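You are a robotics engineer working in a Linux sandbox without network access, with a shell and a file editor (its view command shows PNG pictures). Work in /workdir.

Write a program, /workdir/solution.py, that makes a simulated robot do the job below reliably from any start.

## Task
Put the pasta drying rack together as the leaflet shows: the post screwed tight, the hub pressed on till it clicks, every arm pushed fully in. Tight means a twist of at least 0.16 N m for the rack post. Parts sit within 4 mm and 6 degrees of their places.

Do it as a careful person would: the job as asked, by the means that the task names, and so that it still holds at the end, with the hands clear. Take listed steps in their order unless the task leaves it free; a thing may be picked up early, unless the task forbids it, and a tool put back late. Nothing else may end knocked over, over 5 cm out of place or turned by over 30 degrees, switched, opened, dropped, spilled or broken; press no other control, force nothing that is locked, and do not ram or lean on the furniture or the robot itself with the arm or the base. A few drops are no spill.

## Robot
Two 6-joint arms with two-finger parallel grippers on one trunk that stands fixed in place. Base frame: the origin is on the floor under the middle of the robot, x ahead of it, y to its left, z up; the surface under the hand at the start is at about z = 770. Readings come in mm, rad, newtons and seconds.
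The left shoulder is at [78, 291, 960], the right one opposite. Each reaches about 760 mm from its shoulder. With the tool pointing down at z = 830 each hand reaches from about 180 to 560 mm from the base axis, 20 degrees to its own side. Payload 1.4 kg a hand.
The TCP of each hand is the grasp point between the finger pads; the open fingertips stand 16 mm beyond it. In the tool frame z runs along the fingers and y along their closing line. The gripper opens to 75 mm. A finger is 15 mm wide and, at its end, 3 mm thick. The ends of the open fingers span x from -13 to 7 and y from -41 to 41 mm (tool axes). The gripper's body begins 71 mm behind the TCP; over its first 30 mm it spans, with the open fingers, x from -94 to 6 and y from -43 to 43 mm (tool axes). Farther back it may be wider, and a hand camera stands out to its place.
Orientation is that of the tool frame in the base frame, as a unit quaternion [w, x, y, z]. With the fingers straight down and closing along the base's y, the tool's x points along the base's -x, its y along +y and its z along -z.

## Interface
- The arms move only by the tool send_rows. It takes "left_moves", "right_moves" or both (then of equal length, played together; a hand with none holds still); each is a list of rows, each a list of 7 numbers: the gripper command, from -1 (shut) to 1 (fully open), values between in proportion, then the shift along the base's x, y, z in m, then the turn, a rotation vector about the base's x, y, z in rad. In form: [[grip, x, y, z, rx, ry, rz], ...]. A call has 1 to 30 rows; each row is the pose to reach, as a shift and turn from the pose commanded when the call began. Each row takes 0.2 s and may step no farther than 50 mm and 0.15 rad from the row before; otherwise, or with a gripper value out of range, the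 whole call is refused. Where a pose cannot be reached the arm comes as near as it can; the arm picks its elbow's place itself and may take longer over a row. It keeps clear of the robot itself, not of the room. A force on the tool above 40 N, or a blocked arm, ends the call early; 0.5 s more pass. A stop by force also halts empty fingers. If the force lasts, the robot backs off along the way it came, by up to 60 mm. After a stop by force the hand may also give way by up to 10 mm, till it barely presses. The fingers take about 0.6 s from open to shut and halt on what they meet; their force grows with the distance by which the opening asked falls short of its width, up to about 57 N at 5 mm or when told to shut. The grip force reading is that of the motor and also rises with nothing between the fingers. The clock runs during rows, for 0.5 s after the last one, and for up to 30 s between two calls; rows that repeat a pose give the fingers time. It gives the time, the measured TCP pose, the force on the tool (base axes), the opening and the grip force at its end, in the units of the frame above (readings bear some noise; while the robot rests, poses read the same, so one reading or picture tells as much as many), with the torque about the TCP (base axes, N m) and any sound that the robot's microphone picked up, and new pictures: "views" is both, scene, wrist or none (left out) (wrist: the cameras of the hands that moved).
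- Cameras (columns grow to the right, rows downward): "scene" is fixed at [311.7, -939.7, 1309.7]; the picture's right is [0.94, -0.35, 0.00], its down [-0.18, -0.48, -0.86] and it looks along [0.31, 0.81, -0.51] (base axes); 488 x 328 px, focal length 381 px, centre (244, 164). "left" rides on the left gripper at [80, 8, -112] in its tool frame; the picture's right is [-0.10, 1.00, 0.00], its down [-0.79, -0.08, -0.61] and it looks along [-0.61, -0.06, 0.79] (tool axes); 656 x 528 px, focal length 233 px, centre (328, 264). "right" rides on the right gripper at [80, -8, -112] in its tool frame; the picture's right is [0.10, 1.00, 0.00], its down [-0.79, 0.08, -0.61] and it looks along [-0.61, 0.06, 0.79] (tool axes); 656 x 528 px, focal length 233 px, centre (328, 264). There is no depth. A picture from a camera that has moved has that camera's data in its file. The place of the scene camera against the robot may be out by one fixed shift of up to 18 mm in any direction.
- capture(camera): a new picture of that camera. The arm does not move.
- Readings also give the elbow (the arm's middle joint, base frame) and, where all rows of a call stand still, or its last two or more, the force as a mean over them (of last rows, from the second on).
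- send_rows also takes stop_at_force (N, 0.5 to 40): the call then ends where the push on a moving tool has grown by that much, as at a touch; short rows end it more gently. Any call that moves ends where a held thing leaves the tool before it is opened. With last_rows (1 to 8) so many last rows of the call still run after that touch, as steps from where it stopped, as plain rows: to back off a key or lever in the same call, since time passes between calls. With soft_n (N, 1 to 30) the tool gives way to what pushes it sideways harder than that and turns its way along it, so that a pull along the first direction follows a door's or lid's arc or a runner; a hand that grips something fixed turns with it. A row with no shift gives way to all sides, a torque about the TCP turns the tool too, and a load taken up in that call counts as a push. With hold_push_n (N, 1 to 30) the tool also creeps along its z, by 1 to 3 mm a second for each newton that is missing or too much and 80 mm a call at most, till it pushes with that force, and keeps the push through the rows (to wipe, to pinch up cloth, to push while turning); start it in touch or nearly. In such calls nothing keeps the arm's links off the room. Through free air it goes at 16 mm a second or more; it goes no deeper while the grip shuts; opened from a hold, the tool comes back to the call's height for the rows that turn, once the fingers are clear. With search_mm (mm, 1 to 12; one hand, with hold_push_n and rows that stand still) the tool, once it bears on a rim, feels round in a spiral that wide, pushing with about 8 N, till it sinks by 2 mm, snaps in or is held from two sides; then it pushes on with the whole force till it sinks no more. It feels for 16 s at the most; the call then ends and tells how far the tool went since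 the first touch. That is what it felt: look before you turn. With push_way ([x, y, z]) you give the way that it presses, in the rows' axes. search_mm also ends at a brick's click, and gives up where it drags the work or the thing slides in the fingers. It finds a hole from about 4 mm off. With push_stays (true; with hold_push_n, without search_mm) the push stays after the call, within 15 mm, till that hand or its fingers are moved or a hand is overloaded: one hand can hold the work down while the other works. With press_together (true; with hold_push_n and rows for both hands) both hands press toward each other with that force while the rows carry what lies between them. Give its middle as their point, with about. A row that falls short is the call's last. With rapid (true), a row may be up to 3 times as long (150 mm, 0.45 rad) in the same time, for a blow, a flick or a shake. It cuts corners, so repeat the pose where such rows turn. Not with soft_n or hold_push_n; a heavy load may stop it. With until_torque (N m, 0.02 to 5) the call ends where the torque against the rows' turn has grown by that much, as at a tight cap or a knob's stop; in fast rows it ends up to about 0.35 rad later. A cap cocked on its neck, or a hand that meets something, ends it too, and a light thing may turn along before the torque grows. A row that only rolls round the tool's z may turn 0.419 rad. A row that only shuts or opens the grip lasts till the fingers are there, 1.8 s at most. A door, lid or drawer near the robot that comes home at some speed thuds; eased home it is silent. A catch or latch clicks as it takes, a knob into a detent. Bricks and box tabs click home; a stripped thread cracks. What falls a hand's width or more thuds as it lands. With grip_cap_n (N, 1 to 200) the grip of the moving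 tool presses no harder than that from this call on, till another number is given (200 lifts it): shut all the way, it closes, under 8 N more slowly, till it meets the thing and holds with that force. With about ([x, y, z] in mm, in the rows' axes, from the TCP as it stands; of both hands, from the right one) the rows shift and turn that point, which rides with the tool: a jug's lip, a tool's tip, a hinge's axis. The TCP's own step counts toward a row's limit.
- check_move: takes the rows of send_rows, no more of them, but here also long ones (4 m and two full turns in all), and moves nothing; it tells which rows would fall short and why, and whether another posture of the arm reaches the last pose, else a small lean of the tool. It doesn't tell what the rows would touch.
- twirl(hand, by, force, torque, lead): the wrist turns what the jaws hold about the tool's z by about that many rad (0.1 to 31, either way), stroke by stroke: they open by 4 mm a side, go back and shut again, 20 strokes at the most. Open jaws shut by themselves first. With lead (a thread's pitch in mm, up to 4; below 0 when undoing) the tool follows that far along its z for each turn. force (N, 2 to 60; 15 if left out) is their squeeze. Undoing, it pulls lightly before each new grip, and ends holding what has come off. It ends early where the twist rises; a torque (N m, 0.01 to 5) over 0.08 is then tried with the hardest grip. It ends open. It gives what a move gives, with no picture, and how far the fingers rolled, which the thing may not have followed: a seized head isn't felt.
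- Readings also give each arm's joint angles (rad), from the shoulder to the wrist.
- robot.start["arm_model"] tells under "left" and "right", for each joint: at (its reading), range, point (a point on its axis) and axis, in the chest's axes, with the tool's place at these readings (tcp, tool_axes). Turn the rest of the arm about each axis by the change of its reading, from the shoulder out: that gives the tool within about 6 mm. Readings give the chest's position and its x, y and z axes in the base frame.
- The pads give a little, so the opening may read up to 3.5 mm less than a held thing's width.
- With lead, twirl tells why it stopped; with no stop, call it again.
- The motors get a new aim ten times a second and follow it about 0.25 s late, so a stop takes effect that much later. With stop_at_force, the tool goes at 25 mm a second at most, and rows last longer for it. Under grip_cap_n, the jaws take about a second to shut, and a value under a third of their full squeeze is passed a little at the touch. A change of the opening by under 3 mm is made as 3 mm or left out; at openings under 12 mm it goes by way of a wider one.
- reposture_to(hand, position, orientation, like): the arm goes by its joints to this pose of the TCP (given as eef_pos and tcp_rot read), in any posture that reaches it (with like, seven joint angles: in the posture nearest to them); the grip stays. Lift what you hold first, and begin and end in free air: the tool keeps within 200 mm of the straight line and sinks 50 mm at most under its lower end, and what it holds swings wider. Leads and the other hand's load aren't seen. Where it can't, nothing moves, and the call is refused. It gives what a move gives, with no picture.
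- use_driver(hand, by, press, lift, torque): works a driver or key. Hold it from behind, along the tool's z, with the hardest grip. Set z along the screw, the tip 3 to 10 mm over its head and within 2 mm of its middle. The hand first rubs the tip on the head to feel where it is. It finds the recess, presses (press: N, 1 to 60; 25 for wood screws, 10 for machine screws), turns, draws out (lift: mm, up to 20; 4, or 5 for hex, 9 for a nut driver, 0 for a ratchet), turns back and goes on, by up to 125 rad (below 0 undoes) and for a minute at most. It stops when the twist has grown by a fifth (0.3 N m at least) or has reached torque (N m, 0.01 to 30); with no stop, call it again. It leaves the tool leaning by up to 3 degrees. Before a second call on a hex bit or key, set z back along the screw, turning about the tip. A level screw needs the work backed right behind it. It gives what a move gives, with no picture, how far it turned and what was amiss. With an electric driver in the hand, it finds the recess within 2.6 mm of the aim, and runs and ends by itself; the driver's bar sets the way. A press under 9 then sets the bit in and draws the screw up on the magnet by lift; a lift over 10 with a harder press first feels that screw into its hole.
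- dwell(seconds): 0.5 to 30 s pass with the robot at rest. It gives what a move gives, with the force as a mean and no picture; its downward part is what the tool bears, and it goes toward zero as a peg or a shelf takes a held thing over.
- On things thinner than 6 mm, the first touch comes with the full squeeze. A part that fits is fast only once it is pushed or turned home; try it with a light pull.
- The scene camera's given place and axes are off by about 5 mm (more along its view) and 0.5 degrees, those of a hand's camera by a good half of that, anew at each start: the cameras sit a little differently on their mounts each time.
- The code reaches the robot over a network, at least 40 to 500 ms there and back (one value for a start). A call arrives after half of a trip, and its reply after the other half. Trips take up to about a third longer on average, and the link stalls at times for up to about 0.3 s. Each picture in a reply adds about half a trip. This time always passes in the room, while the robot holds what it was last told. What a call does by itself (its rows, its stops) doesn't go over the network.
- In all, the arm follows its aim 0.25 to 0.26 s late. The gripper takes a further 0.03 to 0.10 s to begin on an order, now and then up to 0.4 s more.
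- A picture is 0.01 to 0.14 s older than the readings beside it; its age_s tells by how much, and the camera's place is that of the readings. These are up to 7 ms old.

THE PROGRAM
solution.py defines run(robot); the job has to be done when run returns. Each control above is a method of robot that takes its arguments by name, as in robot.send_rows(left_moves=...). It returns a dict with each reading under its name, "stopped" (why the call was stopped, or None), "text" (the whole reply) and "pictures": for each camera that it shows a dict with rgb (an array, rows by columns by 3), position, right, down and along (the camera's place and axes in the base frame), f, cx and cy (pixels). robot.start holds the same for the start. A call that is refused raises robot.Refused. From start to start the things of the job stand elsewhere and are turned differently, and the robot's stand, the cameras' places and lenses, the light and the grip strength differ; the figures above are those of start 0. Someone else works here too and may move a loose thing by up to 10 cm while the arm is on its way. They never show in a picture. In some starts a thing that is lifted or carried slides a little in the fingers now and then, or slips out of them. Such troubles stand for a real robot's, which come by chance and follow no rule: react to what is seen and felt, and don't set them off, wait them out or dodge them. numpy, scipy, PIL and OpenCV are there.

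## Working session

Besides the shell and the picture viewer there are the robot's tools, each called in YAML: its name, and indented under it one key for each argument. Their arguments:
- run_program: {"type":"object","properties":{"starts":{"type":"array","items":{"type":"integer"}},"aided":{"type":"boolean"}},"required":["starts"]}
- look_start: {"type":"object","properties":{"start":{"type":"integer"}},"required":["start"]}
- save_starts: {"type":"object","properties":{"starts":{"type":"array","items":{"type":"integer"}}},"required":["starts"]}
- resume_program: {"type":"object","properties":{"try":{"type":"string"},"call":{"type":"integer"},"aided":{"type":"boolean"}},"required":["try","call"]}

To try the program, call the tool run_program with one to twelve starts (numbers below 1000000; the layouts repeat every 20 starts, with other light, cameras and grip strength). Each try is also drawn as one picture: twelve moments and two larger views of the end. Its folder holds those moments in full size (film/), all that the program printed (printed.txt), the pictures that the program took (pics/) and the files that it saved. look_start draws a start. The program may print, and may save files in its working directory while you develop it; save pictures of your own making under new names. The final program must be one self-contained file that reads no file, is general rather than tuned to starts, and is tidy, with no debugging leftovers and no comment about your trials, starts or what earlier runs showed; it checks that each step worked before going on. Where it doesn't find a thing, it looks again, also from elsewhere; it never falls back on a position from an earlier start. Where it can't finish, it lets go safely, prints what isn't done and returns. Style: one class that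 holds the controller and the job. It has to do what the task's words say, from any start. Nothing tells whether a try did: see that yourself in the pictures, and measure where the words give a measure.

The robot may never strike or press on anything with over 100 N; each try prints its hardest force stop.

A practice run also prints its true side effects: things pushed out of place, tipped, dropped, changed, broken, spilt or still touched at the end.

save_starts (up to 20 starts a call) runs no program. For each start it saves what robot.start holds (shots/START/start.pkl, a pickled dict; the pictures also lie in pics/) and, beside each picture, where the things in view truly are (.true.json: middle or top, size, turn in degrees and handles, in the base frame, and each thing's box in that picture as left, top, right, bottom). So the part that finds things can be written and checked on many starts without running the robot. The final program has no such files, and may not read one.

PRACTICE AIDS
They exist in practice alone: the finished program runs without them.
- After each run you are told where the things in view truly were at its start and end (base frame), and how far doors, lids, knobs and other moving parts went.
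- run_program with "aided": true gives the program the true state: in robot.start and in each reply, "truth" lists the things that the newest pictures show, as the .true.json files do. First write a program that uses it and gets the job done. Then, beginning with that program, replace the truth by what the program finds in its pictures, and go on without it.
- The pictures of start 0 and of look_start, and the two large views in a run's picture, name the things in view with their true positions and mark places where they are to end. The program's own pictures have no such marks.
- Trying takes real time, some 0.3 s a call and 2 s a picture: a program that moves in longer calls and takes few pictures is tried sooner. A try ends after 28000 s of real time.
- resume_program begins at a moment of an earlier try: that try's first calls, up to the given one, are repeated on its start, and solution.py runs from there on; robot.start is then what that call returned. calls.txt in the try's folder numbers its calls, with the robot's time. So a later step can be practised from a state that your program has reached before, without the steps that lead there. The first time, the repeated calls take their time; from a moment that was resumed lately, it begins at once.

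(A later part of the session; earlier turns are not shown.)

run_program:
  starts: [69,65,59,57,63,67,66,55,53,54,56,58]

```text
start 69: the program ran to its end; ended at 1303 s after 578 calls; force stops 0; side effects: none; picture: runs/043_start69/film.png
truly, at the start (base frame, mm): rack arm middle [520.0, 109.0, 793.0], turned -90.0 degrees; rack arm middle [520.0, -391.0, 793.0], turned -90.0 degrees; rack arm middle [520.0, 154.0, 793.0], turned -90.0 degrees; rack arm middle [520.0, -436.0, 793.0], turned -90.0 degrees; rack arm middle [520.0, 199.0, 793.0], turned -90.0 degrees; rack arm middle [520.0, -481.0, 793.0], turned -90.0 degrees; rack arm middle [520.0, 244.0, 793.0], turned -90.0 degrees; rack arm middle [520.0, -526.0, 793.0], turned -90.0 degrees; rack post middle [553.0, -327.0, 801.0], turned -90.0 degrees; rack hub middle [510.0, 32.0, 806.0], turned -90.0 degrees; tea towel middle [514.0, 450.0, 771.0], its own corners [[719.0, 292.0, 771.0], [721.0, 593.0, 771.0], [318.0, 602.0, 771.0], [316.0, 300.0, 771.0]], 100% lying open
truly, at the end (base frame, mm): rack arm middle [482.0, -157.0, 1010.0], turned 0.0 degrees; rack arm middle [550.0, -129.0, 1010.0], turned 45.0 degrees; rack arm middle [578.0, -62.0, 1010.0], turned 90.0 degrees; rack arm middle [550.0, 7.0, 1010.0], turned 136.0 degrees; rack arm middle [483.0, 35.0, 1010.0], turned -179.0 degrees; rack arm middle [414.0, 7.0, 1010.0], turned -134.0 degrees; rack arm middle [386.0, -60.0, 1010.0], turned -89.0 degrees; rack arm middle [414.0, -128.0, 1010.0], turned -44.0 degrees; rack post middle [482.0, -61.0, 907.0], turned 38.0 degrees; rack hub middle [482.0, -61.0, 1027.0], turned 134.0 degrees; tea towel middle [514.0, 450.0, 771.0], its own corners [[719.0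, 292.0, 771.0], [721.0, 593.0, 771.0], [318.0, 602.0, 771.0], [316.0, 300.0, 771.0]], 100% lying open; green work board middle [570.0, -139.0, 783.0], turned -90.0 degrees; pasta rack foot middle [482.0, -61.0, 796.0], turned 14.0 degrees
truly, parts that move: pepper mill top turns from 0 (shut) to 360 (open) degrees: -0 at the start, -0 to -0 on the way, -0 at the end
The rack is put together.

start 65: the program ran to its end; ended at 1168 s after 581 calls; force stops 0; side effects: none; picture: runs/043_start65/film.png
truly, at the start (base frame, mm): rack arm middle [520.0, 109.0, 793.0], turned -90.0 degrees; rack arm middle [520.0, -391.0, 793.0], turned -90.0 degrees; rack arm middle [520.0, 154.0, 793.0], turned -90.0 degrees; rack arm middle [520.0, -436.0, 793.0], turned -90.0 degrees; rack arm middle [520.0, 199.0, 793.0], turned -90.0 degrees; rack arm middle [520.0, -481.0, 793.0], turned -90.0 degrees; rack arm middle [520.0, 244.0, 793.0], turned -90.0 degrees; rack arm middle [520.0, -526.0, 793.0], turned -90.0 degrees; rack post middle [553.0, -327.0, 801.0], turned -90.0 degrees; rack hub middle [510.0, 32.0, 806.0], turned -90.0 degrees; tea towel middle [514.0, 450.0, 771.0], its own corners [[719.0, 292.0, 771.0], [721.0, 593.0, 771.0], [318.0, 602.0, 771.0], [316.0, 300.0, 771.0]], 100% lying open
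truly, at the end (base frame, mm): rack arm middle [471.0, -155.0, 1010.0], turned -4.0 degrees; rack arm middle [540.0, -133.0, 1010.0], turned 40.0 degrees; rack arm middle [574.0, -67.0, 1010.0], turned 86.0 degrees; rack arm middle [551.0, 3.0, 1010.0], turned 132.0 degrees; rack arm middle [486.0, 37.0, 1010.0], turned 176.0 degrees; rack arm middle [416.0, 14.0, 1010.0], turned -138.0 degrees; rack arm middle [383.0, -51.0, 1010.0], turned -94.0 degrees; rack arm middle [406.0, -122.0, 1010.0], turned -49.0 degrees; rack post middle [479.0, -59.0, 907.0], turned -112.0 degrees; rack hub middle [479.0, -59.0, 1027.0], turned 130.0 degrees; tea towel middle [514.0, 450.0, 771.0], its own corners [[719.0, 292.0, 771.0], [721.0, 593.0, 771.0], [318.0, 602.0, 771.0], [316.0, 300.0, 771.0]], 100% lying open; green work board middle [569.0, -139.0, 783.0], turned -90.0 degrees; pasta rack foot middle [479.0, -59.0, 796.0], turned -136.0 degrees
!  [36] t=111.6 send_rows stopped in row 2 (right hand): the arm was blocked ['stopped in row 2 (right hand): the arm was blocked; the commanded pose is now the measur
!  [45] t=126.3 send_rows stopped in row 2 (right hand): the arm was blocked ['stopped in row 2 (right hand): the arm was blocked; the commanded pose is now the measur
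The rack is put together.

start 59: the program ran to its end; ended at 1490 s after 687 calls; force stops 0; side effects: none; picture: runs/043_start59/film.png
truly, at the start (base frame, mm): rack arm middle [520.0, 109.0, 793.0], turned -90.0 degrees; rack arm middle [520.0, -391.0, 793.0], turned -90.0 degrees; rack arm middle [520.0, 154.0, 793.0], turned -90.0 degrees; rack arm middle [520.0, -436.0, 793.0], turned -90.0 degrees; rack arm middle [520.0, 199.0, 793.0], turned -90.0 degrees; rack arm middle [520.0, -481.0, 793.0], turned -90.0 degrees; rack arm middle [520.0, 244.0, 793.0], turned -90.0 degrees; rack arm middle [520.0, -526.0, 793.0], turned -90.0 degrees; rack post middle [553.0, -327.0, 801.0], turned -90.0 degrees; rack hub middle [510.0, 32.0, 806.0], turned -90.0 degrees; tea towel middle [514.0, 450.0, 771.0], its own corners [[719.0, 292.0, 771.0], [721.0, 593.0, 771.0], [318.0, 602.0, 771.0], [316.0, 300.0, 771.0]], 100% lying open
truly, at the end (base frame, mm): rack arm middle [485.0, 41.0, 1010.0], turned 176.0 degrees; rack arm middle [538.0, -128.0, 1010.0], turned 41.0 degrees; rack arm middle [468.0, -150.0, 1010.0], turned -4.0 degrees; rack arm middle [550.0, 8.0, 1010.0], turned 132.0 degrees; rack arm middle [572.0, -63.0, 1010.0], turned 86.0 degrees; rack arm middle [415.0, 19.0, 1010.0], turned -139.0 degrees; rack arm middle [381.0, -46.0, 1010.0], turned -94.0 degrees; rack arm middle [403.0, -116.0, 1010.0], turned -49.0 degrees; rack post middle [476.0, -55.0, 907.0], turned 77.0 degrees; rack hub middle [476.0, -55.0, 1027.0], turned -51.0 degrees; tea towel middle [514.0, 450.0, 771.0], its own corners [[719.0, 292.0, 771.0], [721.0, 593.0, 771.0], [318.0, 602.0, 771.0], [316.0, 300.0, 771.0]], 100% lying open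; green work board middle [569.0, -139.0, 783.0], turned -90.0 degrees; pasta rack foot middle [476.0, -55.0, 796.0], turned 50.0 degrees
!  [28] t=94.8 send_rows stopped in row 7 (right hand): the held thing left ['stopped in row 7 (right hand): the held thing left the tool; the commanded pose is now t
Setback: stopped in row 7 (right hand): the held thing left the tool; the commanded pose is now the measured one.
!  [54] t=161.7 send_rows stopped in row 2 (right hand): the arm was blocked ['stopped in row 2 (right hand): the arm was blocked; the commanded pose is now the measur
!  [63] t=177.6 send_rows stopped in row 2 (right hand): the arm was blocked ['stopped in row 2 (right hand): the arm was blocked; the commanded pose is now the measur
!  [72] t=193.7 send_rows stopped in row 2 (right hand): the arm was blocked ['stopped in row 2 (right hand): the arm was blocked; the commanded pose is now the measur
!  [81] t=209.7 send_rows stopped in row 2 (right hand): the arm was blocked ['stopped in row 2 (right hand): the arm was blocked; the commanded pose is now the measur
!  [306] mistaken foot True [172, 141, 155, 119, 104, 124, 187, 117]
!  [314] mistaken foot True [134, 181, 136, 110, 117, 181, 149, 164]
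Setback: an arm is not straight and fully in.
The rack is put together.

start 57: the program ran to its end; ended at 1260 s after 634 calls; force stops 0; side effects: none; picture: runs/043_start57/film.png
truly, at the start (base frame, mm): rack arm middle [520.0, 109.0, 793.0], turned -90.0 degrees; rack arm middle [520.0, -391.0, 793.0], turned -90.0 degrees; rack arm middle [520.0, 154.0, 793.0], turned -90.0 degrees; rack arm middle [520.0, -436.0, 793.0], turned -90.0 degrees; rack arm middle [520.0, 199.0, 793.0], turned -90.0 degrees; rack arm middle [520.0, -481.0, 793.0], turned -90.0 degrees; rack arm middle [520.0, 244.0, 793.0], turned -90.0 degrees; rack arm middle [520.0, -526.0, 793.0], turned -90.0 degrees; rack post middle [553.0, -327.0, 801.0], turned -90.0 degrees; rack hub middle [510.0, 32.0, 806.0], turned -90.0 degrees; tea towel middle [514.0, 450.0, 771.0], its own corners [[719.0, 292.0, 771.0], [722.0, 593.0, 771.0], [319.0, 602.0, 771.0], [316.0, 300.0, 771.0]], 100% lying open
truly, at the end (base frame, mm): rack arm middle [472.0, -155.0, 1010.0], turned -3.0 degrees; rack arm middle [542.0, -132.0, 1010.0], turned 42.0 degrees; rack arm middle [575.0, -66.0, 1010.0], turned 87.0 degrees; rack arm middle [551.0, 4.0, 1010.0], turned 133.0 degrees; rack arm middle [486.0, 36.0, 1010.0], turned 177.0 degrees; rack arm middle [416.0, 13.0, 1010.0], turned -138.0 degrees; rack arm middle [383.0, -53.0, 1010.0], turned -92.0 degrees; rack arm middle [407.0, -122.0, 1010.0], turned -47.0 degrees; rack post middle [479.0, -59.0, 907.0], turned 47.0 degrees; rack hub middle [479.0, -59.0, 1027.0], turned 130.0 degrees; tea towel middle [514.0, 450.0, 771.0], its own corners [[719.0, 292.0, 771.0], [722.0, 593.0, 771.0], [319.0, 602.0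, 771.0], [316.0, 300.0, 771.0]], 100% lying open; green work board middle [569.0, -139.0, 783.0], turned -90.0 degrees; pasta rack foot middle [479.0, -59.0, 796.0], turned 24.0 degrees
truly, parts that move: tomato ketchup bottle flip lid turns from 0 (shut) to 150 (open) degrees: -0 at the start, -0 to -0 on the way, -0 at the end
!  [41] t=121.6 send_rows stopped in row 2 (right hand): the arm was blocked ['stopped in row 2 (right hand): the arm was blocked; the commanded pose is now the measur
The rack is put together.

start 63: the program ran to its end; ended at 1364 s after 603 calls; force stops 0; side effects: none; picture: runs/043_start63/film.png
truly, at the start (base frame, mm): rack arm middle [520.0, 109.0, 793.0], turned -90.0 degrees; rack arm middle [520.0, -391.0, 793.0], turned -90.0 degrees; rack arm middle [520.0, 154.0, 793.0], turned -90.0 degrees; rack arm middle [520.0, -436.0, 793.0], turned -90.0 degrees; rack arm middle [520.0, 199.0, 793.0], turned -90.0 degrees; rack arm middle [520.0, -481.0, 793.0], turned -90.0 degrees; rack arm middle [520.0, 244.0, 793.0], turned -90.0 degrees; rack arm middle [520.0, -526.0, 793.0], turned -90.0 degrees; rack post middle [553.0, -327.0, 801.0], turned -90.0 degrees; rack hub middle [510.0, 32.0, 806.0], turned -90.0 degrees
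truly, at the end (base frame, mm): rack arm middle [459.0, -149.0, 1010.0], turned -8.0 degrees; rack arm middle [530.0, -131.0, 1010.0], turned 37.0 degrees; rack arm middle [569.0, -69.0, 1010.0], turned 82.0 degrees; rack arm middle [551.0, 3.0, 1010.0], turned 127.0 degrees; rack arm middle [489.0, 41.0, 1010.0], turned 171.0 degrees; rack arm middle [417.0, 24.0, 1010.0], turned -143.0 degrees; rack arm middle [379.0, -39.0, 1010.0], turned -97.0 degrees; rack arm middle [396.0, -111.0, 1010.0], turned -53.0 degrees; rack post middle [474.0, -54.0, 907.0], turned -116.0 degrees; rack hub middle [474.0, -54.0, 1027.0], turned 125.0 degrees; tea towel middle [514.0, 450.0, 771.0], its own corners [[719.0, 292.0, 771.0], [722.0, 593.0, 771.0], [319.0, 602.0, 771.0], [316.0, 300.0, 771.0]], 100% lying open; green work board middle [569.0, -140.0, 783.0], turned -90.0 degrees; pasta rack foot middle [474.0, -54.0, 796.0], turned -140.0 degrees
!  [146] t=417.9 send_rows stopped in row 6 (right hand): the held thing left ['stopped in row 6 (right hand): the held thing left the tool; the commanded pose is now t
Setback: stopped in row 6 (right hand): the held thing left the tool; the commanded pose is now the measured one.
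The rack is put together.

start 67: the program ran to its end; ended at 1313 s after 585 calls; force stops 0; side effects: none; picture: runs/043_start67/film.png
truly, at the start (base frame, mm): rack arm middle [520.0, 109.0, 793.0], turned -90.0 degrees; rack arm middle [520.0, -391.0, 793.0], turned -90.0 degrees; rack arm middle [520.0, 154.0, 793.0], turned -90.0 degrees; rack arm middle [520.0, -436.0, 793.0], turned -90.0 degrees; rack arm middle [520.0, 199.0, 793.0], turned -90.0 degrees; rack arm middle [520.0, -481.0, 793.0], turned -90.0 degrees; rack arm middle [520.0, 244.0, 793.0], turned -90.0 degrees; rack arm middle [520.0, -526.0, 793.0], turned -90.0 degrees; rack post middle [553.0, -327.0, 801.0], turned -90.0 degrees; rack hub middle [510.0, 32.0, 806.0], turned -90.0 degrees; tea towel middle [514.0, 450.0, 771.0], its own corners [[719.0, 292.0, 771.0], [721.0, 593.0, 771.0], [318.0, 602.0, 771.0], [316.0, 300.0, 771.0]], 100% lying open
truly, at the end (base frame, mm): rack arm middle [478.0, -160.0, 1010.0], turned -1.0 degrees; rack arm middle [547.0, -134.0, 1010.0], turned 44.0 degrees; rack arm middle [577.0, -68.0, 1010.0], turned 89.0 degrees; rack arm middle [552.0, 2.0, 1010.0], turned 134.0 degrees; rack arm middle [485.0, 32.0, 1010.0], turned 179.0 degrees; rack arm middle [416.0, 6.0, 1010.0], turned -136.0 degrees; rack arm middle [386.0, -61.0, 1010.0], turned -91.0 degrees; rack arm middle [411.0, -129.0, 1010.0], turned -46.0 degrees; rack post middle [482.0, -64.0, 907.0], turned -29.0 degrees; rack hub middle [482.0, -64.0, 1027.0], turned 177.0 degrees; tea towel middle [514.0, 450.0, 771.0], its own corners [[719.0, 292.0, 771.0], [721.0, 593.0, 771.0], [318.0, 602.0, 771.0], [316.0, 300.0, 771.0]], 100% lying open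; green work board middle [570.0, -140.0, 783.0], turned -90.0 degrees; pasta rack foot middle [482.0, -64.0, 796.0], turned -51.0 degrees
truly, parts that move: pepper mill top turns from 0 (shut) to 360 (open) degrees: -0 at the start, -0 to -0 on the way, -0 at the end
The rack is put together.

start 66: the program ran to its end; ended at 1186 s after 572 calls; force stops 0; side effects: none; picture: runs/043_start66/film.png
truly, at the start (base frame, mm): rack arm middle [520.0, 109.0, 793.0], turned -90.0 degrees; rack arm middle [520.0, -391.0, 793.0], turned -90.0 degrees; rack arm middle [520.0, 154.0, 793.0], turned -90.0 degrees; rack arm middle [520.0, -436.0, 793.0], turned -90.0 degrees; rack arm middle [520.0, 199.0, 793.0], turned -90.0 degrees; rack arm middle [520.0, -481.0, 793.0], turned -90.0 degrees; rack arm middle [520.0, 244.0, 793.0], turned -90.0 degrees; rack arm middle [520.0, -526.0, 793.0], turned -90.0 degrees; rack post middle [553.0, -327.0, 801.0], turned -90.0 degrees; rack hub middle [510.0, 32.0, 806.0], turned -90.0 degrees; tea towel middle [514.0, 450.0, 771.0], its own corners [[719.0, 292.0, 771.0], [721.0, 593.0, 771.0], [318.0, 602.0, 771.0], [316.0, 300.0, 771.0]], 100% lying open
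truly, at the end (base frame, mm): rack arm middle [470.0, -148.0, 1010.0], turned -3.0 degrees; rack arm middle [540.0, -125.0, 1010.0], turned 42.0 degrees; rack arm middle [574.0, -61.0, 1010.0], turned 86.0 degrees; rack arm middle [551.0, 10.0, 1010.0], turned 131.0 degrees; rack arm middle [486.0, 44.0, 1010.0], turned 176.0 degrees; rack arm middle [416.0, 22.0, 1010.0], turned -139.0 degrees; rack arm middle [383.0, -43.0, 1010.0], turned -95.0 degrees; rack arm middle [405.0, -114.0, 1010.0], turned -49.0 degrees; rack post middle [478.0, -52.0, 907.0], turned -153.0 degrees; rack hub middle [478.0, -52.0, 1027.0], turned 129.0 degrees; tea towel middle [514.0, 450.0, 771.0], its own corners [[719.0, 292.0, 771.0], [721.0, 593.0, 771.0], [318.0, 602.0, 771.0], [316.0, 300.0, 771.0]], 100% lying open; green work board middle [570.0, -139.0, 783.0], turned -90.0 degrees; pasta rack foot middle [478.0, -52.0, 796.0], turned -176.0 degrees
Setback: the hub is not seen where it should be.
The rack is put together.

start 55: the program ran to its end; ended at 1288 s after 583 calls; force stops 0; side effects: none; picture: runs/043_start55/film.png
truly, at the start (base frame, mm): rack arm middle [520.0, 109.0, 793.0], turned -90.0 degrees; rack arm middle [520.0, -391.0, 793.0], turned -90.0 degrees; rack arm middle [520.0, 154.0, 793.0], turned -90.0 degrees; rack arm middle [520.0, -436.0, 793.0], turned -90.0 degrees; rack arm middle [520.0, 199.0, 793.0], turned -90.0 degrees; rack arm middle [520.0, -481.0, 793.0], turned -90.0 degrees; rack arm middle [520.0, 244.0, 793.0], turned -90.0 degrees; rack arm middle [520.0, -526.0, 793.0], turned -90.0 degrees; rack post middle [553.0, -327.0, 801.0], turned -90.0 degrees; rack hub middle [510.0, 32.0, 806.0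], turned -90.0 degrees; tea towel middle [514.0, 450.0, 771.0], its own corners [[719.0, 292.0, 771.0], [721.0, 593.0, 771.0], [318.0, 602.0, 771.0], [316.0, 300.0, 771.0]], 100% lying open
truly, at the end (base frame, mm): rack arm middle [481.0, -152.0, 1010.0], turned 0.0 degrees; rack arm middle [550.0, -124.0, 1010.0], turned 46.0 degrees; rack arm middle [578.0, -57.0, 1010.0], turned 90.0 degrees; rack arm middle [551.0, 12.0, 1010.0], turned 135.0 degrees; rack arm middle [483.0, 41.0, 1010.0], turned -180.0 degrees; rack arm middle [415.0, 12.0, 1010.0], turned -134.0 degrees; rack arm middle [386.0, -55.0, 1010.0], turned -89.0 degrees; rack arm middle [414.0, -123.0, 1010.0], turned -45.0 degrees; rack post middle [482.0, -56.0, 907.0], turned 172.0 degrees; rack hub middle [482.0, -56.0, 1027.0], turned 179.0 degrees; tea towel middle [514.0, 450.0, 771.0], its own corners [[719.0, 292.0, 771.0], [721.0, 593.0, 771.0], [318.0, 602.0, 771.0], [316.0, 300.0, 771.0]], 100% lying open; green work board middle [570.0, -140.0, 783.0], turned -90.0 degrees; pasta rack foot middle [482.0, -56.0, 796.0], turned 148.0 degrees
truly, parts that move: pepper mill top turns from 0 (shut) to 360 (open) degrees: -0 at the start, -0 to -0 on the way, -0 at the end
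Setback: the hub is not seen where it should be.
The rack is put together.

start 53: the program ran to its end; ended at 1226 s after 554 calls; force stops 0; side effects: none; picture: runs/043_start53/film.png
truly, at the start (base frame, mm): rack arm middle [520.0, 109.0, 793.0], turned -90.0 degrees; rack arm middle [520.0, -391.0, 793.0], turned -90.0 degrees; rack arm middle [520.0, 154.0, 793.0], turned -90.0 degrees; rack arm middle [520.0, -436.0, 793.0], turned -90.0 degrees; rack arm middle [520.0, 199.0, 793.0], turned -90.0 degrees; rack arm middle [520.0, -481.0, 793.0], turned -90.0 degrees; rack arm middle [520.0, 244.0, 793.0], turned -90.0 degrees; rack arm middle [520.0, -526.0, 793.0], turned -90.0 degrees; rack post middle [553.0, -327.0, 801.0], turned -90.0 degrees; rack hub middle [510.0, 32.0, 806.0], turned -90.0 degrees; tea towel middle [514.0, 450.0, 771.0], its own corners [[719.0, 292.0, 771.0], [721.0, 593.0, 771.0], [318.0, 602.0, 771.0], [316.0, 300.0, 771.0]], 100% lying open
truly, at the end (base frame, mm): rack arm middle [478.0, -150.0, 1010.0], turned 0.0 degrees; rack arm middle [546.0, -122.0, 1010.0], turned 45.0 degrees; rack arm middle [575.0, -56.0, 1010.0], turned 89.0 degrees; rack arm middle [548.0, 13.0, 1010.0], turned 135.0 degrees; rack arm middle [481.0, 42.0, 1010.0], turned 179.0 degrees; rack arm middle [412.0, 16.0, 1010.0], turned -135.0 degrees; rack arm middle [383.0, -52.0, 1010.0], turned -90.0 degrees; rack arm middle [410.0, -120.0, 1010.0], turned -45.0 degrees; rack post middle [479.0, -54.0, 907.0], turned -85.0 degrees; rack hub middle [479.0, -54.0, 1027.0], turned 133.0 degrees; tea towel middle [514.0, 450.0, 771.0], its own corners [[719.0, 292.0, 771.0], [721.0, 593.0, 771.0], [318.0, 602.0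, 771.0], [316.0, 300.0, 771.0]], 100% lying open; green work board middle [569.0, -139.0, 783.0], turned -90.0 degrees; pasta rack foot middle [479.0, -54.0, 796.0], turned -109.0 degrees
The rack is put together.

start 54: the program ran to its end; ended at 1376 s after 708 calls; force stops 0; side effects: none; picture: runs/043_start54/film.png
truly, at the start (base frame, mm): rack arm middle [520.0, 109.0, 793.0], turned -90.0 degrees; rack arm middle [520.0, -391.0, 793.0], turned -90.0 degrees; rack arm middle [520.0, 154.0, 793.0], turned -90.0 degrees; rack arm middle [520.0, -436.0, 793.0], turned -90.0 degrees; rack arm middle [520.0, 199.0, 793.0], turned -90.0 degrees; rack arm middle [520.0, -481.0, 793.0], turned -90.0 degrees; rack arm middle [520.0, 244.0, 793.0], turned -90.0 degrees; rack arm middle [520.0, -526.0, 793.0], turned -90.0 degrees; rack post middle [553.0, -327.0, 801.0], turned -90.0 degrees; rack hub middle [510.0, 32.0, 806.0], turned -90.0 degrees; tea towel middle [514.0, 450.0, 771.0], its own corners [[719.0, 292.0, 771.0], [721.0, 593.0, 771.0], [318.0, 602.0, 771.0], [316.0, 300.0, 771.0]], 100% lying open
truly, at the end (base frame, mm): rack arm middle [479.0, -154.0, 1010.0], turned 0.0 degrees; rack arm middle [547.0, -127.0, 1010.0], turned 45.0 degrees; rack arm middle [576.0, -60.0, 1010.0], turned 89.0 degrees; rack arm middle [549.0, 8.0, 1010.0], turned 135.0 degrees; rack arm middle [483.0, 38.0, 1010.0], turned 180.0 degrees; rack arm middle [414.0, 10.0, 1010.0], turned -135.0 degrees; rack arm middle [385.0, -56.0, 1010.0], turned -91.0 degrees; rack arm middle [411.0, -125.0, 1010.0], turned -45.0 degrees; rack post middle [481.0, -58.0, 907.0], turned -132.0 degrees; rack hub middle [481.0, -58.0, 1027.0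], turned 133.0 degrees; tea towel middle [514.0, 450.0, 771.0], its own corners [[719.0, 292.0, 771.0], [721.0, 593.0, 771.0], [318.0, 602.0, 771.0], [316.0, 300.0, 771.0]], 100% lying open; green work board middle [570.0, -139.0, 783.0], turned -90.0 degrees; pasta rack foot middle [481.0, -58.0, 796.0], turned -157.0 degrees
truly, parts that move: pepper mill top turns from 0 (shut) to 360 (open) degrees: -0 at the start, -0 to -0 on the way, -0 at the end
!  [39] t=113.2 send_rows stopped in row 2 (right hand): the arm was blocked ['stopped in row 2 (right hand): the arm was blocked; the commanded pose is now the measur
!  [50] t=129.7 send_rows stopped in row 2 (right hand): the arm was blocked ['stopped in row 2 (right hand): the arm was blocked; the commanded pose is now the measur
!  [61] t=146.2 send_rows stopped in row 2 (right hand): the arm was blocked ['stopped in row 2 (right hand): the arm was blocked; the commanded pose is now the measur
!  [72] t=162.6 send_rows stopped in row 2 (right hand): the arm was blocked ['stopped in row 2 (right hand): the arm was blocked; the commanded pose is now the measur
!  [83] t=179.1 send_rows stopped in row 2 (right hand): the arm was blocked ['stopped in row 2 (right hand): the arm was blocked; the commanded pose is now the measur
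!  [94] t=195.6 send_rows stopped in row 2 (right hand): the arm was blocked ['stopped in row 2 (right hand): the arm was blocked; the commanded pose is now the measur
!  [105] t=212.1 send_rows stopped in row 2 (right hand): the arm was blocked ['stopped in row 2 (right hand): the arm was blocked; the commanded pose is now the measur
Setback: the post does not go into its seat.
!  [122] t=252.7 send_rows stopped in row 2 (right hand): the arm was blocked ['stopped in row 2 (right hand): the arm was blocked; the commanded pose is now the measur
!  [133] t=269.1 send_rows stopped in row 2 (right hand): the arm was blocked ['stopped in row 2 (right hand): the arm was blocked; the commanded pose is now the measur
!  [144] t=285.5 send_rows stopped in row 2 (right hand): the arm was blocked ['stopped in row 2 (right hand): the arm was blocked; the commanded pose is now the measur
!  [155] t=301.8 send_rows stopped in row 2 (right hand): the arm was blocked ['stopped in row 2 (right hand): the arm was blocked; the commanded pose is now the measur
!  [166] t=318.2 send_rows stopped in row 2 (right hand): the arm was blocked ['stopped in row 2 (right hand): the arm was blocked; the commanded pose is now the measur
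!  [177] t=334.7 send_rows stopped in row 2 (right hand): the arm was blocked ['stopped in row 2 (right hand): the arm was blocked; the commanded pose is now the measur
The rack is put together.

start 56: the program ran to its end; ended at 1562 s after 687 calls; force stops 0; side effects: none; picture: runs/043_start56/film.png
truly, at the start (base frame, mm): rack arm middle [520.0, 109.0, 793.0], turned -90.0 degrees; rack arm middle [520.0, -391.0, 793.0], turned -90.0 degrees; rack arm middle [520.0, 154.0, 793.0], turned -90.0 degrees; rack arm middle [520.0, -436.0, 793.0], turned -90.0 degrees; rack arm middle [520.0, 199.0, 793.0], turned -90.0 degrees; rack arm middle [520.0, -481.0, 793.0], turned -90.0 degrees; rack arm middle [520.0, 244.0, 793.0], turned -90.0 degrees; rack arm middle [520.0, -526.0, 793.0], turned -90.0 degrees; rack post middle [553.0, -327.0, 801.0], turned -90.0 degrees; rack hub middle [510.0, 32.0, 806.0], turned -90.0 degrees; tea towel middle [514.0, 450.0, 771.0], its own corners [[719.0, 292.0, 771.0], [722.0, 593.0, 771.0], [319.0, 602.0, 771.0], [316.0, 300.0, 771.0]], 100% lying open
truly, at the end (base frame, mm): rack arm middle [467.0, -157.0, 1010.0], turned -5.0 degrees; rack arm middle [537.0, -135.0, 1010.0], turned 41.0 degrees; rack arm middle [572.0, -71.0, 1010.0], turned 85.0 degrees; rack arm middle [550.0, 0.0, 1010.0], turned 131.0 degrees; rack arm middle [486.0, 35.0, 1010.0], turned 175.0 degrees; rack arm middle [415.0, 13.0, 1010.0], turned -139.0 degrees; rack arm middle [381.0, -52.0, 1010.0], turned -95.0 degrees; rack arm middle [402.0, -122.0, 1010.0], turned -49.0 degrees; rack post middle [476.0, -61.0, 907.0], turned -72.0 degrees; rack hub middle [476.0, -61.0, 1027.0], turned 128.0 degrees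; tea towel middle [514.0, 450.0, 771.0], its own corners [[719.0, 292.0, 771.0], [722.0, 593.0, 771.0], [319.0, 602.0, 771.0], [316.0, 300.0, 771.0]], 100% lying open; green work board middle [569.0, -140.0, 783.0], turned -90.0 degrees; pasta rack foot middle [476.0, -61.0, 796.0], turned -97.0 degrees
!  [38] t=124.1 send_rows stopped in row 2 (right hand): the arm was blocked ['stopped in row 2 (right hand): the arm was blocked; the commanded pose is now the measur
Setback: the post has not gone onto the stud.
!  [55] t=168.8 send_rows stopped in row 2 (right hand): the arm was blocked ['stopped in row 2 (right hand): the arm was blocked; the commanded pose is now the measur
!  [66] t=187.8 send_rows stopped in row 2 (right hand): the arm was blocked ['stopped in row 2 (right hand): the arm was blocked; the commanded pose is now the measur
!  [76] t=205.7 send_rows stopped in row 2 (right hand): the arm was blocked ['stopped in row 2 (right hand): the arm was blocked; the commanded pose is now the measur
!  [86] t=223.5 send_rows stopped in row 2 (right hand): the arm was blocked ['stopped in row 2 (right hand): the arm was blocked; the commanded pose is now the measur
!  [98] t=248.1 send_rows stopped in row 2 (right hand): the arm was blocked ['stopped in row 2 (right hand): the arm was blocked; the commanded pose is now the measur
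!  [297] t=747.2 send_rows stopped in row 3 (left hand): the held thing left  ['stopped in row 3 (left hand): the held thing left the tool; the commanded pose is now th
Setback: stopped in row 3 (left hand): the held thing left the tool; the commanded pose is now the measured one.
The rack is put together.

start 58: the program ran to its end; ended at 1171 s after 564 calls; force stops 0; side effects: none; picture: runs/043_start58/film.png
truly, at the start (base frame, mm): rack arm middle [520.0, 109.0, 793.0], turned -90.0 degrees; rack arm middle [520.0, -391.0, 793.0], turned -90.0 degrees; rack arm middle [520.0, 154.0, 793.0], turned -90.0 degrees; rack arm middle [520.0, -436.0, 793.0], turned -90.0 degrees; rack arm middle [520.0, 199.0, 793.0], turned -90.0 degrees; rack arm middle [520.0, -481.0, 793.0], turned -90.0 degrees; rack arm middle [520.0, 244.0, 793.0], turned -90.0 degrees; rack arm middle [520.0, -526.0, 793.0], turned -90.0 degrees; rack post middle [553.0, -327.0, 801.0], turned -90.0 degrees; rack hub middle [510.0, 32.0, 806.0], turned -90.0 degrees; tea towel middle [514.0, 450.0, 771.0], its own corners [[719.0, 292.0, 771.0], [721.0, 593.0, 771.0], [318.0, 602.0, 771.0], [316.0, 300.0, 771.0]], 100% lying open
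truly, at the end (base frame, mm): rack arm middle [474.0, -148.0, 1010.0], turned -2.0 degrees; rack arm middle [543.0, -124.0, 1010.0], turned 43.0 degrees; rack arm middle [575.0, -58.0, 1010.0], turned 87.0 degrees; rack arm middle [550.0, 12.0, 1010.0], turned 133.0 degrees; rack arm middle [485.0, 44.0, 1010.0], turned 177.0 degrees; rack arm middle [415.0, 20.0, 1010.0], turned -138.0 degrees; rack arm middle [383.0, -46.0, 1010.0], turned -93.0 degrees; rack arm middle [407.0, -116.0, 1010.0], turned -47.0 degrees; rack post middle [479.0, -52.0, 907.0], turned -112.0 degrees; rack hub middle [479.0, -52.0, 1027.0], turned 131.0 degrees; tea towel middle [514.0, 450.0, 771.0], its own corners [[719.0, 292.0, 771.0], [721.0, 593.0, 771.0], [318.0, 602.0, 771.0], [316.0, 300.0, 771.0]], 100% lying open; green work board middle [569.0, -139.0, 783.0], turned -90.0 degrees; pasta rack foot middle [479.0, -52.0, 796.0], turned -137.0 degrees
truly, parts that move: pepper mill top turns from 0 (shut) to 360 (open) degrees: -0 at the start, -0 to -0 on the way, -0 at the end
The rack is put together.
```

```bash
cd /workdir; sed -n 1,110p runs/043_start54/log.txt | cut -c1-230
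```

```text
== survey call 0 t 0.0 rack None
level 780.0 offsets [array([0, 0.04, 0.04, 1.66, 0.4, -1.56]), array([-0.13, 0.08, 0.04, 1.85, -0.71, -2.47])]
f:639,-140,790 p:550,-327,801 h:511,32,800 a:521,199,794 a:521,154,794 a:522,244,794 a:520,-435,795 a:521,109,794 a:520,-390,795 a:520,-479,796 a:522,-529,787
== stand_post call 16 t 34.0 rack [639.09 -140.33 779.96]
  [19] look r x1  post:0.94 e16/16 [-0.3 -0.9 -0.1 -0.3 0.1 0] slack [0.1] 
  [20] mistaken post False [132, 105]
  [21] land r [0.5 0.6 -2.2]
  [22] look r x1  post:0.01 e1/11 [0.1 0.5 0 0 -0.1 0] slack [0.2] 
  [23] land r [-4.3 -0.2 -6.2]
  [24] land r [-0.4 -0.5 -0.1]
  [27] look r x1  post:0.88 e11/11 [0 0.6 -0.4 0 -0.5 0] slack [0.0] 
  [30] look lr x1  post:0.83 e11/20 [1.2 0.2 -0.1 0 0.1 0] AT [-0.5 -6.2 26.3] tilt [0.7 0.2] foot:0.10 e6/128 [0.5 1 0 0 0 0] slack [0.3, 0.5] 
  [31] land r [-0.8 1.1 -2]
  [32] land r [0 -0.6 0.4]
  [33] look lr x1  post:0.79 e11/21 [0.3 0.1 0 0 0.1 0] AT [1.6 -3.7 5.2] tilt [-0.2 0.1] foot:0.08 e6/170 [-0.1 0.1 0 0 0 0] slack [0.3, 0.8] 
  [34] land r [0.3 0.2 1.3]
!  [39] t=113.2 send_rows stopped in row 2 (right hand): the arm was blocked ['stopped in row 2 (right hand): the arm was blocked; the commanded pose is now the measur
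  [40] push 3:1.6 5:1.9 7:1.5 9:1.2 11:2.9
  [43] land r [0.1 0.9 -0.2]
  [44] look lr x1  post:0.67 e11/21 [0.2 0.1 0 0 0.1 0] AT [-0.1 0.9 4.6] tilt [-0.1 0] foot:0.09 e6/168 [0.4 -0.1 0 0 0 0] slack [0.3, 0.8] 
  [45] land r [0.7 -1.4 1.5]
!  [50] t=129.7 send_rows stopped in row 2 (right hand): the arm was blocked ['stopped in row 2 (right hand): the arm was blocked; the commanded pose is now the measur
  [51] push 3:1.7 5:1.5 7:1.4 9:1.1 11:2.7
  [54] land r [-0.1 -0.2 0.6]
  [55] look lr x1  post:0.63 e11/21 [0.2 0.1 0 0 0.1 0] AT [-0.1 0.1 5.4] tilt [0.1 -0.1] foot:0.05 e5/165 [0 0.1 0 0 0 0] slack [0.3, 0.8] 
  [56] land r [-0.6 0.5 0.1]
!  [61] t=146.2 send_rows stopped in row 2 (right hand): the arm was blocked ['stopped in row 2 (right hand): the arm was blocked; the commanded pose is now the measur
  [62] push 3:1.9 5:1.7 7:1.3 9:1.3 11:2.5
  [65] land r [0.1 0.2 -0.1]
  [66] look lr x1  post:0.64 e11/21 [0.2 0 0 0 0.6 0] AT [0.1 -0.4 4.8] tilt [0.6 0.3] foot:0.04 e4/169 [0 0.2 0 0 0 0] slack [0.3, 0.8] 
  [67] land r [-0.8 -1.1 -0.6]
!  [72] t=162.6 send_rows stopped in row 2 (right hand): the arm was blocked ['stopped in row 2 (right hand): the arm was blocked; the commanded pose is now the measur
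  [73] push 3:1.8 5:1.5 7:1.6 9:1.3 11:2.6
  [76] land r [0.4 -1.9 -0.1]
  [77] look lr x1  post:0.62 e11/21 [0.2 0 0 0 0.5 0] AT [-1.6 -2 5.2] tilt [0.4 0.2] foot:0.07 e11/165 [0.3 0 0 0 0 0] slack [0.3, 0.8] 
  [78] land r [-0.6 1.7 0.8]
!  [83] t=179.1 send_rows stopped in row 2 (right hand): the arm was blocked ['stopped in row 2 (right hand): the arm was blocked; the commanded pose is now the measur
  [84] push 3:1.4 5:1.2 7:1.0 9:0.9 11:2.2
  [87] land r [0.3 0.5 -1.1]
  [88] look lr x1  post:0.65 e11/21 [0.1 0 0 0 0.7 0] AT [-1.5 2.3 3.9] tilt [0.8 0] foot:0.09 e14/166 [0.3 0.1 0 0 0 0] slack [0.3, 0.7] 
  [89] land r [-1.2 1.4 1.8]
!  [94] t=195.6 send_rows stopped in row 2 (right hand): the arm was blocked ['stopped in row 2 (right hand): the arm was blocked; the commanded pose is now the measur
  [95] push 3:1.1 5:1.1 7:0.9 9:0.6 11:2.2
  [98] land r [0.1 0.6 -0.1]
  [99] look lr x1  post:0.65 e9/21 [0 0 0 0 0.2 0] AT [-0.4 -0.2 5.3] tilt [0.2 0.2] foot:0.05 e7/158 [0 0.1 0 0 0 0] slack [0.3, 0.6] 
  [100] land r [0 -0.2 2.5]
!  [105] t=212.1 send_rows stopped in row 2 (right hand): the arm was blocked ['stopped in row 2 (right hand): the arm was blocked; the commanded pose is now the measur
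  [106] push 3:0.4 5:0.6 7:0.2 9:0.1 11:1.7
    ['stand_post:1478', 'enter:1358'] call 108
Setback: the post does not go into its seat.
== stand_post call 110 t 226.0 rack [640.41 -138.8 779.96]
  [113] look lr x1  post:0.69 e11/20 [0.7 -0.1 -0.4 0 0.6 0] AT [-3.2 1.4 26.6] tilt [1.4 0.5] foot:0.05 e6/130 [-0.1 -0.1 0 0 0 0] slack [0.3, 0.6] 
  [114] land r [-0.9 0.7 -0.9]
  [115] land r [0.8 0.3 -0.1]
  [116] look lr x1  post:0.64 e10/21 [0 0 0 0 -0.1 0] AT [1.6 -0.4 5.9] tilt [-0.4 0.2] foot:0.07 e9/147 [0.2 0 0 0 0 0] slack [0.3, 0.6] 
  [117] land r [-0.4 -1 0.3]
!  [122] t=252.7 send_rows stopped in row 2 (right hand): the arm was blocked ['stopped in row 2 (right hand): the arm was blocked; the commanded pose is now the measur
  [123] push 3:1.1 5:1.0 7:0.7 9:0.7 11:1.8
  [126] land r [-1.1 0 -0.8]
  [127] look lr x1  post:0.66 e9/21 [0.2 0.1 0 -0.1 0.5 0] AT [-1.6 -1.9 3.9] tilt [0.6 0.3] foot:0.07 e10/163 [-0.1 0.1 0 0 0 0] slack [0.3, 0.7] 
  [128] land r [0.7 0.1 0.5]
!  [133] t=269.1 send_rows stopped in row 2 (right hand): the arm was blocked ['stopped in row 2 (right hand): the arm was blocked; the commanded pose is now the measur
  [134] push 3:1.1 5:0.8 7:0.8 9:0.6 11:2.1
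  [137] land r [-0.5 -0.5 -0.8]
  [138] look lr x1  post:0.65 e11/21 [0.2 0 0 0 0.1 0] AT [-0.4 -0.7 4] tilt [0 0] foot:0.07 e9/154 [0.1 0.1 0 0 0 0] slack [0.3, 0.8] 
  [139] land r [-0.1 0.6 1.4]
!  [144] t=285.5 send_rows stopped in row 2 (right hand): the arm was blocked ['stopped in row 2 (right hand): the arm was blocked; the commanded pose is now the measur
  [145] push 3:0.9 5:1.0 7:0.9 9:0.6 11:2.0
  [148] land r [0.7 0.3 1.7]
  [149] look lr x1  post:0.65 e10/21 [0 0 0 0 0.2 0] AT [1.2 1.1 6.3] tilt [0.1 -0.1] foot:0.06 e6/125 [0.1 0 0 0 0 0] slack [0.3, 0.7] 
  [150] land r [0.2 -0.6 -0.1]
!  [155] t=301.8 send_rows stopped in row 2 (right hand): the arm was blocked ['stopped in row 2 (right hand): the arm was blocked; the commanded pose is now the measur
  [156] push 3:1.2 5:1.1 7:0.8 9:0.6 11:2.1
  [159] land r [-0.6 -0.8 -2.3]
  [160] look lr x1  post:0.64 e10/21 [0.2 0 0 0 0.2 0] AT [-2.3 -1.4 3.1] tilt [0.4 0.1] foot:0.07 e10/162 [0.3 0 0 0 0 0] slack [0.3, 0.7] 
  [161] land r [0.3 0.8 0.5]
!  [166] t=318.2 send_rows stopped in row 2 (right hand): the arm was blocked ['stopped in row 2 (right hand): the arm was blocked; the commanded pose is now the measur
  [167] push 3:0.8 5:0.6 7:0.4 9:0.0 11:1.6
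  [170] land r [1.4 1.4 2.1]
  [171] look lr x1  post:0.64 e11/21 [0 0 0 0 -0.1 0] AT [0.9 5 7.2] tilt [-0.2 -0.1] foot:0.04 e4/124 [0.1 0.1 0 0 0 0] slack [0.3, 0.5] 
  [172] land r [-0.9 0.1 0.6]
!  [177] t=334.7 send_rows stopped in row 2 (right hand): the arm was blocked ['stopped in row 2 (right hand): the arm was blocked; the commanded pose is now the measur
  [178] push 3:0.5 5:0.3 7:0.1 9:-0.2 11:1.4
  [181] land r [-0.8 -0.1 -1.3]
  [182] look lr x1  post:0.64 e11/21 [0 0 0 0 0 0] AT [-1.3 0.2 4] tilt [0 -0.1] foot:0.06 e5/150 [0.2 0 0 0 0 0] slack [0.3, 0.5] 
  [183] land r [-0.6 -0.7 0.6]
  [187] push 3:1.0 5:0.9 7:1.4 9:7.8
  [189] look lr x1  post:0.64 e11/21 [0.1 0 0 0 -0.5 0] AT [0 -1.8 -10.1] tilt [0.2 0] foot:0.14 e29/183 [-0.1 -0.3 0 0 0 0] slack [0.3, 0.2] 
== screw_post call 190 t 353.6 rack [640.97 -138.9 779.96]
  [194] look r x1  foot:0.94 e88/92 [-1.8 -1.2 0 0 0 0] slack [0.4] 
  [197] stroke r 80->-45 got -44 twist 0.47 shift [-8 -1] moved [0 0] at [639 -140]
  [200] look r x1  foot:0.61 e41/90 [-4 -3.5 0 0 0 0] slack [0.4] 
  [201] land r [-2.6 1.9 -7.7]
  [204] stroke r 80->-45 got -45 twist 0.13 shift [-4 2] moved [0 0] at [635 -144]
  [207] look r x1  foot:0.53 e69/95 [-1.2 -3.2 0 0 0 0] slack [0.4] 
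  [210] stroke r 80->-45 got -46 twist 0.14 shift [-3 5] moved [0 0] at [634 -147]
  [213] look r x1  foot:0.29 e54/93 [-0.3 -4.5 0 0 0 0] slack [0.4] 
  [214] land r [-3.5 1 -2.4]
  [217] stroke r 80->-45 got -47 twist -0.05 shift [-2 10] moved [0 0] at [634 -151]
  [220] look r x1  foot:0.20 e39/95 [1.7 -4 0 0 0 0] slack [0.4] 
  [223] stroke r 79->-45 got -47 twist 0.25 shift [-4 10] moved [0 0] at [635 -155]
  [226] look r x1  foot:0.20 e39/94 [1 -4.6 0 0 0 0] slack [0.5] 
  [229] stroke r 79->-46 got -48 twist 0.04 shift [-5 10] moved [0 0] at [636 -160]
  [232] look r x1  foot:0.18 e35/96 [0 -4.9 0 0 0 0] slack [0.5] 
  [235] stroke r 78->-46 got -48 twist 0.38 shift [-5 10] moved [0 0] at [636 -165]
  [238] look r x1  foot:0.17 e34/92 [-0.9 -5.3 0 0 0 0] slack [0.5] 
  [241] stroke r 78->-47 got -48 twist 0.48 shift [-4 10] moved [0 0] at [635 -170]
  [244] look r x1  foot:0.13 e26/94 [0.1 -4.7 0 0 0 0] slack [0.5] 
  [247] stroke r 77->-47 got -49 twist 0.07 shift [-4 10] moved [0 0] at [635 -175]
  [250] look r x1  foot:0.17 e33/92 [-1.7 -4.4 0 0 0 0] slack [0.4] 
```

```bash
cd /workdir && for s in 69 65 59 57 63 67 66 55 53 54 56 58; do echo "== $s"; awk '/== screw_post/{exit} /push/{print}' runs/043_start$s/log.txt | cut -c1-120; done
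```

```text
== 69
  [35] push 3:0.7 5:6.7
== 65
  [37] push 3:0.7 5:0.1 7:2.9
  [46] push 3:1.1 5:0.7 7:10.2
== 59
  [55] push 3:0.3 5:-0.5 7:1.5
  [64] push 3:0.3 5:-0.5 7:1.8
  [73] push 3:0.7 5:-0.1 7:2.5
  [82] push 3:1.8 5:1.4 7:10.6
== 57
  [42] push 3:1.4 5:1.2 7:0.5 9:10.4
== 63
  [36] push 3:0.9 5:7.9
== 67
  [36] push 3:4.0
== 66
  [39] push 3:1.4 5:1.2 7:1.4 9:7.6
== 55
  [37] push 3:2.2 5:8.3
== 53
  [37] push 3:2.3 5:5.0
== 54
  [40] push 3:1.6 5:1.9 7:1.5 9:1.2 11:2.9
  [51] push 3:1.7 5:1.5 7:1.4 9:1.1 11:2.7
  [62] push 3:1.9 5:1.7 7:1.3 9:1.3 11:2.5
  [73] push 3:1.8 5:1.5 7:1.6 9:1.3 11:2.6
  [84] push 3:1.4 5:1.2 7:1.0 9:0.9 11:2.2
  [95] push 3:1.1 5:1.1 7:0.9 9:0.6 11:2.2
  [106] push 3:0.4 5:0.6 7:0.2 9:0.1 11:1.7
  [123] push 3:1.1 5:1.0 7:0.7 9:0.7 11:1.8
  [134] push 3:1.1 5:0.8 7:0.8 9:0.6 11:2.1
  [145] push 3:0.9 5:1.0 7:0.9 9:0.6 11:2.0
  [156] push 3:1.2 5:1.1 7:0.8 9:0.6 11:2.1
  [167] push 3:0.8 5:0.6 7:0.4 9:0.0 11:1.6
  [178] push 3:0.5 5:0.3 7:0.1 9:-0.2 11:1.4
  [187] push 3:1.0 5:0.9 7:1.4 9:7.8
== 56
  [39] push 3:2.0 5:1.4 7:0.9 9:3.9
  [56] push 3:0.7 5:0.3 7:-0.2 9:-0.4 11:1.9
  [67] push 3:0.9 5:0.3 7:0.1 9:-0.3 11:1.9
  [77] push 3:0.4 5:0.1 7:-0.3 9:1.8
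  [87] push 3:1.6 5:1.0 7:0.8 9:2.9
  [99] push 3:0.4 5:0.1 7:-0.4 9:1.5
  [107] push 3:0.5 5:0.1 7:7.4
== 58
  [39] push 3:1.4 5:1.0 7:1.2 9:7.4
```

```bash
cd /workdir && for d in runs/03[347]_start* runs/043_start*; do echo -n "$d: "; awk '/== screw_post/{exit} /push/{n++} END{print n}' $d/log.txt; done | awk '{printf "%s %s  ", $1, $2} END{print ""}' | sed 's/runs\///g'; cat lk.py; ls runs/043_start54 | head -30
```

```text
033_start1: 033_start17:  034_start30: 3  034_start31: 7  034_start32: 5  034_start33: 2  034_start34: 2  034_start35: 2  034_start36: 2  034_start37: 2  034_start38: 5  034_start39: 2  034_start40: 4  037_start41: 1  037_start42: 1  037_start43: 1  037_start44: 1  037_start45: 1  037_start46: 6  037_start47: 1  037_start48: 1  037_start49:   037_start50: 1  037_start51: 1  037_start52: 1  043_start53: 1  043_start54: 14  043_start55: 1  043_start56: 7  043_start57: 1  043_start58: 1  043_start59: 4  043_start63: 1  043_start65: 2  043_start66: 1  043_start67: 1  043_start69: 1  
"""lk.py run call [crop-radius] : redo a look offline and draw the fitted edges"""
import sys,glob
from devrack import *
from PIL import Image
def load(run,call):
    f=glob.glob(f'/workdir/runs/{run.rstrip("/")}{"" if run.endswith("/") else "*"}/l{int(call):04d}.snap')[0]
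    s=Dev.restore(None,f); s.save=lambda n:0; s.play=lambda *a,**k:0
    return s
def draw(s,hands,parts,focus=None,rad=90,S=3,dots=True):
    m=RackBuilder.shoot(s,*hands); tools=s.tools_at(m); ims=[]
    for h,v in m.views:
        back=inverse(tools[h.index]@h.mount); allp=parts+[p for p in s.known() if p not in parts]
        poses=back@np.array([s.pose(p,tools) for p in allp]+tools)
        body,pts,found,n,clear,w=mark_edges(v,[p.kind.shape for p in allp]+m.grippers,poses,len(parts),2)
        uv=project(np.einsum('nij,nj->ni',poses[body,:3,:3],pts[:,:3])+poses[body,:3,3],v.f,v.centre)
        ok=(np.abs(np.sum((uv-found)*n,1))<1)&(clear>.3)
        im=cv2.resize(s.now['pictures'][h.name]['rgb'].astype(np.uint8),None,fx=S,fy=S,interpolation=cv2.INTER_CUBIC)
        if dots:
          for p,g in zip(uv,ok): cv2.circle(im,tuple(((p+0.5)*S*16-8).astype(int).tolist()),14,(0,0,255) if g else (255,0,0),-1,cv2.LINE_AA,4)
        if focus is not None:
            c=np.clip(project(carry(back,focus),v.f,v.centre),rad,v.size-rad); im=im[int((c[1]-rad)*S):int((c[1]+rad)*S),int((c[0]-rad)*S):int((c[0]+rad)*S)]
        ims.append(im)
    return ims
def tile(ims,out='tmp/a.png',W=1400):
    x=y=h=w=0;pos=[]
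    for im in ims:
        if x+im.shape[1]>W and x: x=0;y+=h;h=0
        pos.append((x,y));x+=im.shape[1];h=max(h,im.shape[0]);w=max(w,x)
    o=Image.new('RGB',(w,y+h))
    for im,p in zip(ims,pos):o.paste(Image.fromarray(im),p)
    o.save(out)
if __name__=='__main__':
    ims=[]; rad=int(sys.argv[2])
    for a in sys.argv[3:]:
        s=load(sys.argv[1],a); s.n=int(a); hands,loose,widths,measured=s.spec
        loose=[(next(q for q in s.parts if q.name==p.name),d) for p,d in loose]
        s.look(hands,loose,widths,measured); p=loose[-1][0] if loose[-1][0] is not s.foot else loose[0][0]
        focus=s.pose(p)[:3,3] if p.seat else s.middle(p)
        if p is s.foot and s.hub.parent is s.post: focus=s.middle(s.hub)
        ims+=draw(s,hands,measured or s.known(),focus if rad else None,rad,max(1,round(230/rad)) if rad else 1)
    tile(ims)
c0000_survey.snap
c0016_stand_post.snap
c0110_stand_post.snap
c0190_screw_post.snap
c0270_bring_rack_near.snap
c0291_seat_hub.snap
c0323_place_rack.snap
c0342_fit_arm.snap
c0391_fit_arm.snap
c0435_fit_arm.snap
c0479_fit_arm.snap
c0523_fit_arm.snap
c0566_fit_arm.snap
c0610_fit_arm.snap
c0655_fit_arm.snap
c0698_inspect.snap
calls.txt
film
film.png
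l0019.snap
l0022.snap
l0027.snap
l0030.snap
l0033.snap
l0044.snap
l0055.snap
l0066.snap
l0077.snap
l0088.snap
l0099.snapawk: fatal: cannot open file `runs/033_start1/log.txt' for reading: No such file or directory
awk: fatal: cannot open file `runs/033_start17/log.txt' for reading: No such file or directory
awk: fatal: cannot open file `runs/033_start22/log.txt' for reading: No such file or directory
awk: fatal: cannot open file `runs/033_start24/log.txt' for reading: No such file or directory
awk: fatal: cannot open file `runs/033_start25/log.txt' for reading: No such file or directory
awk: fatal: cannot open file `runs/033_start26/log.txt' for reading: No such file or directory
awk: fatal: cannot open file `runs/033_start27/log.txt' for reading: No such file or directory
awk: fatal: cannot open file `runs/033_start28/log.txt' for reading: No such file or directory
```

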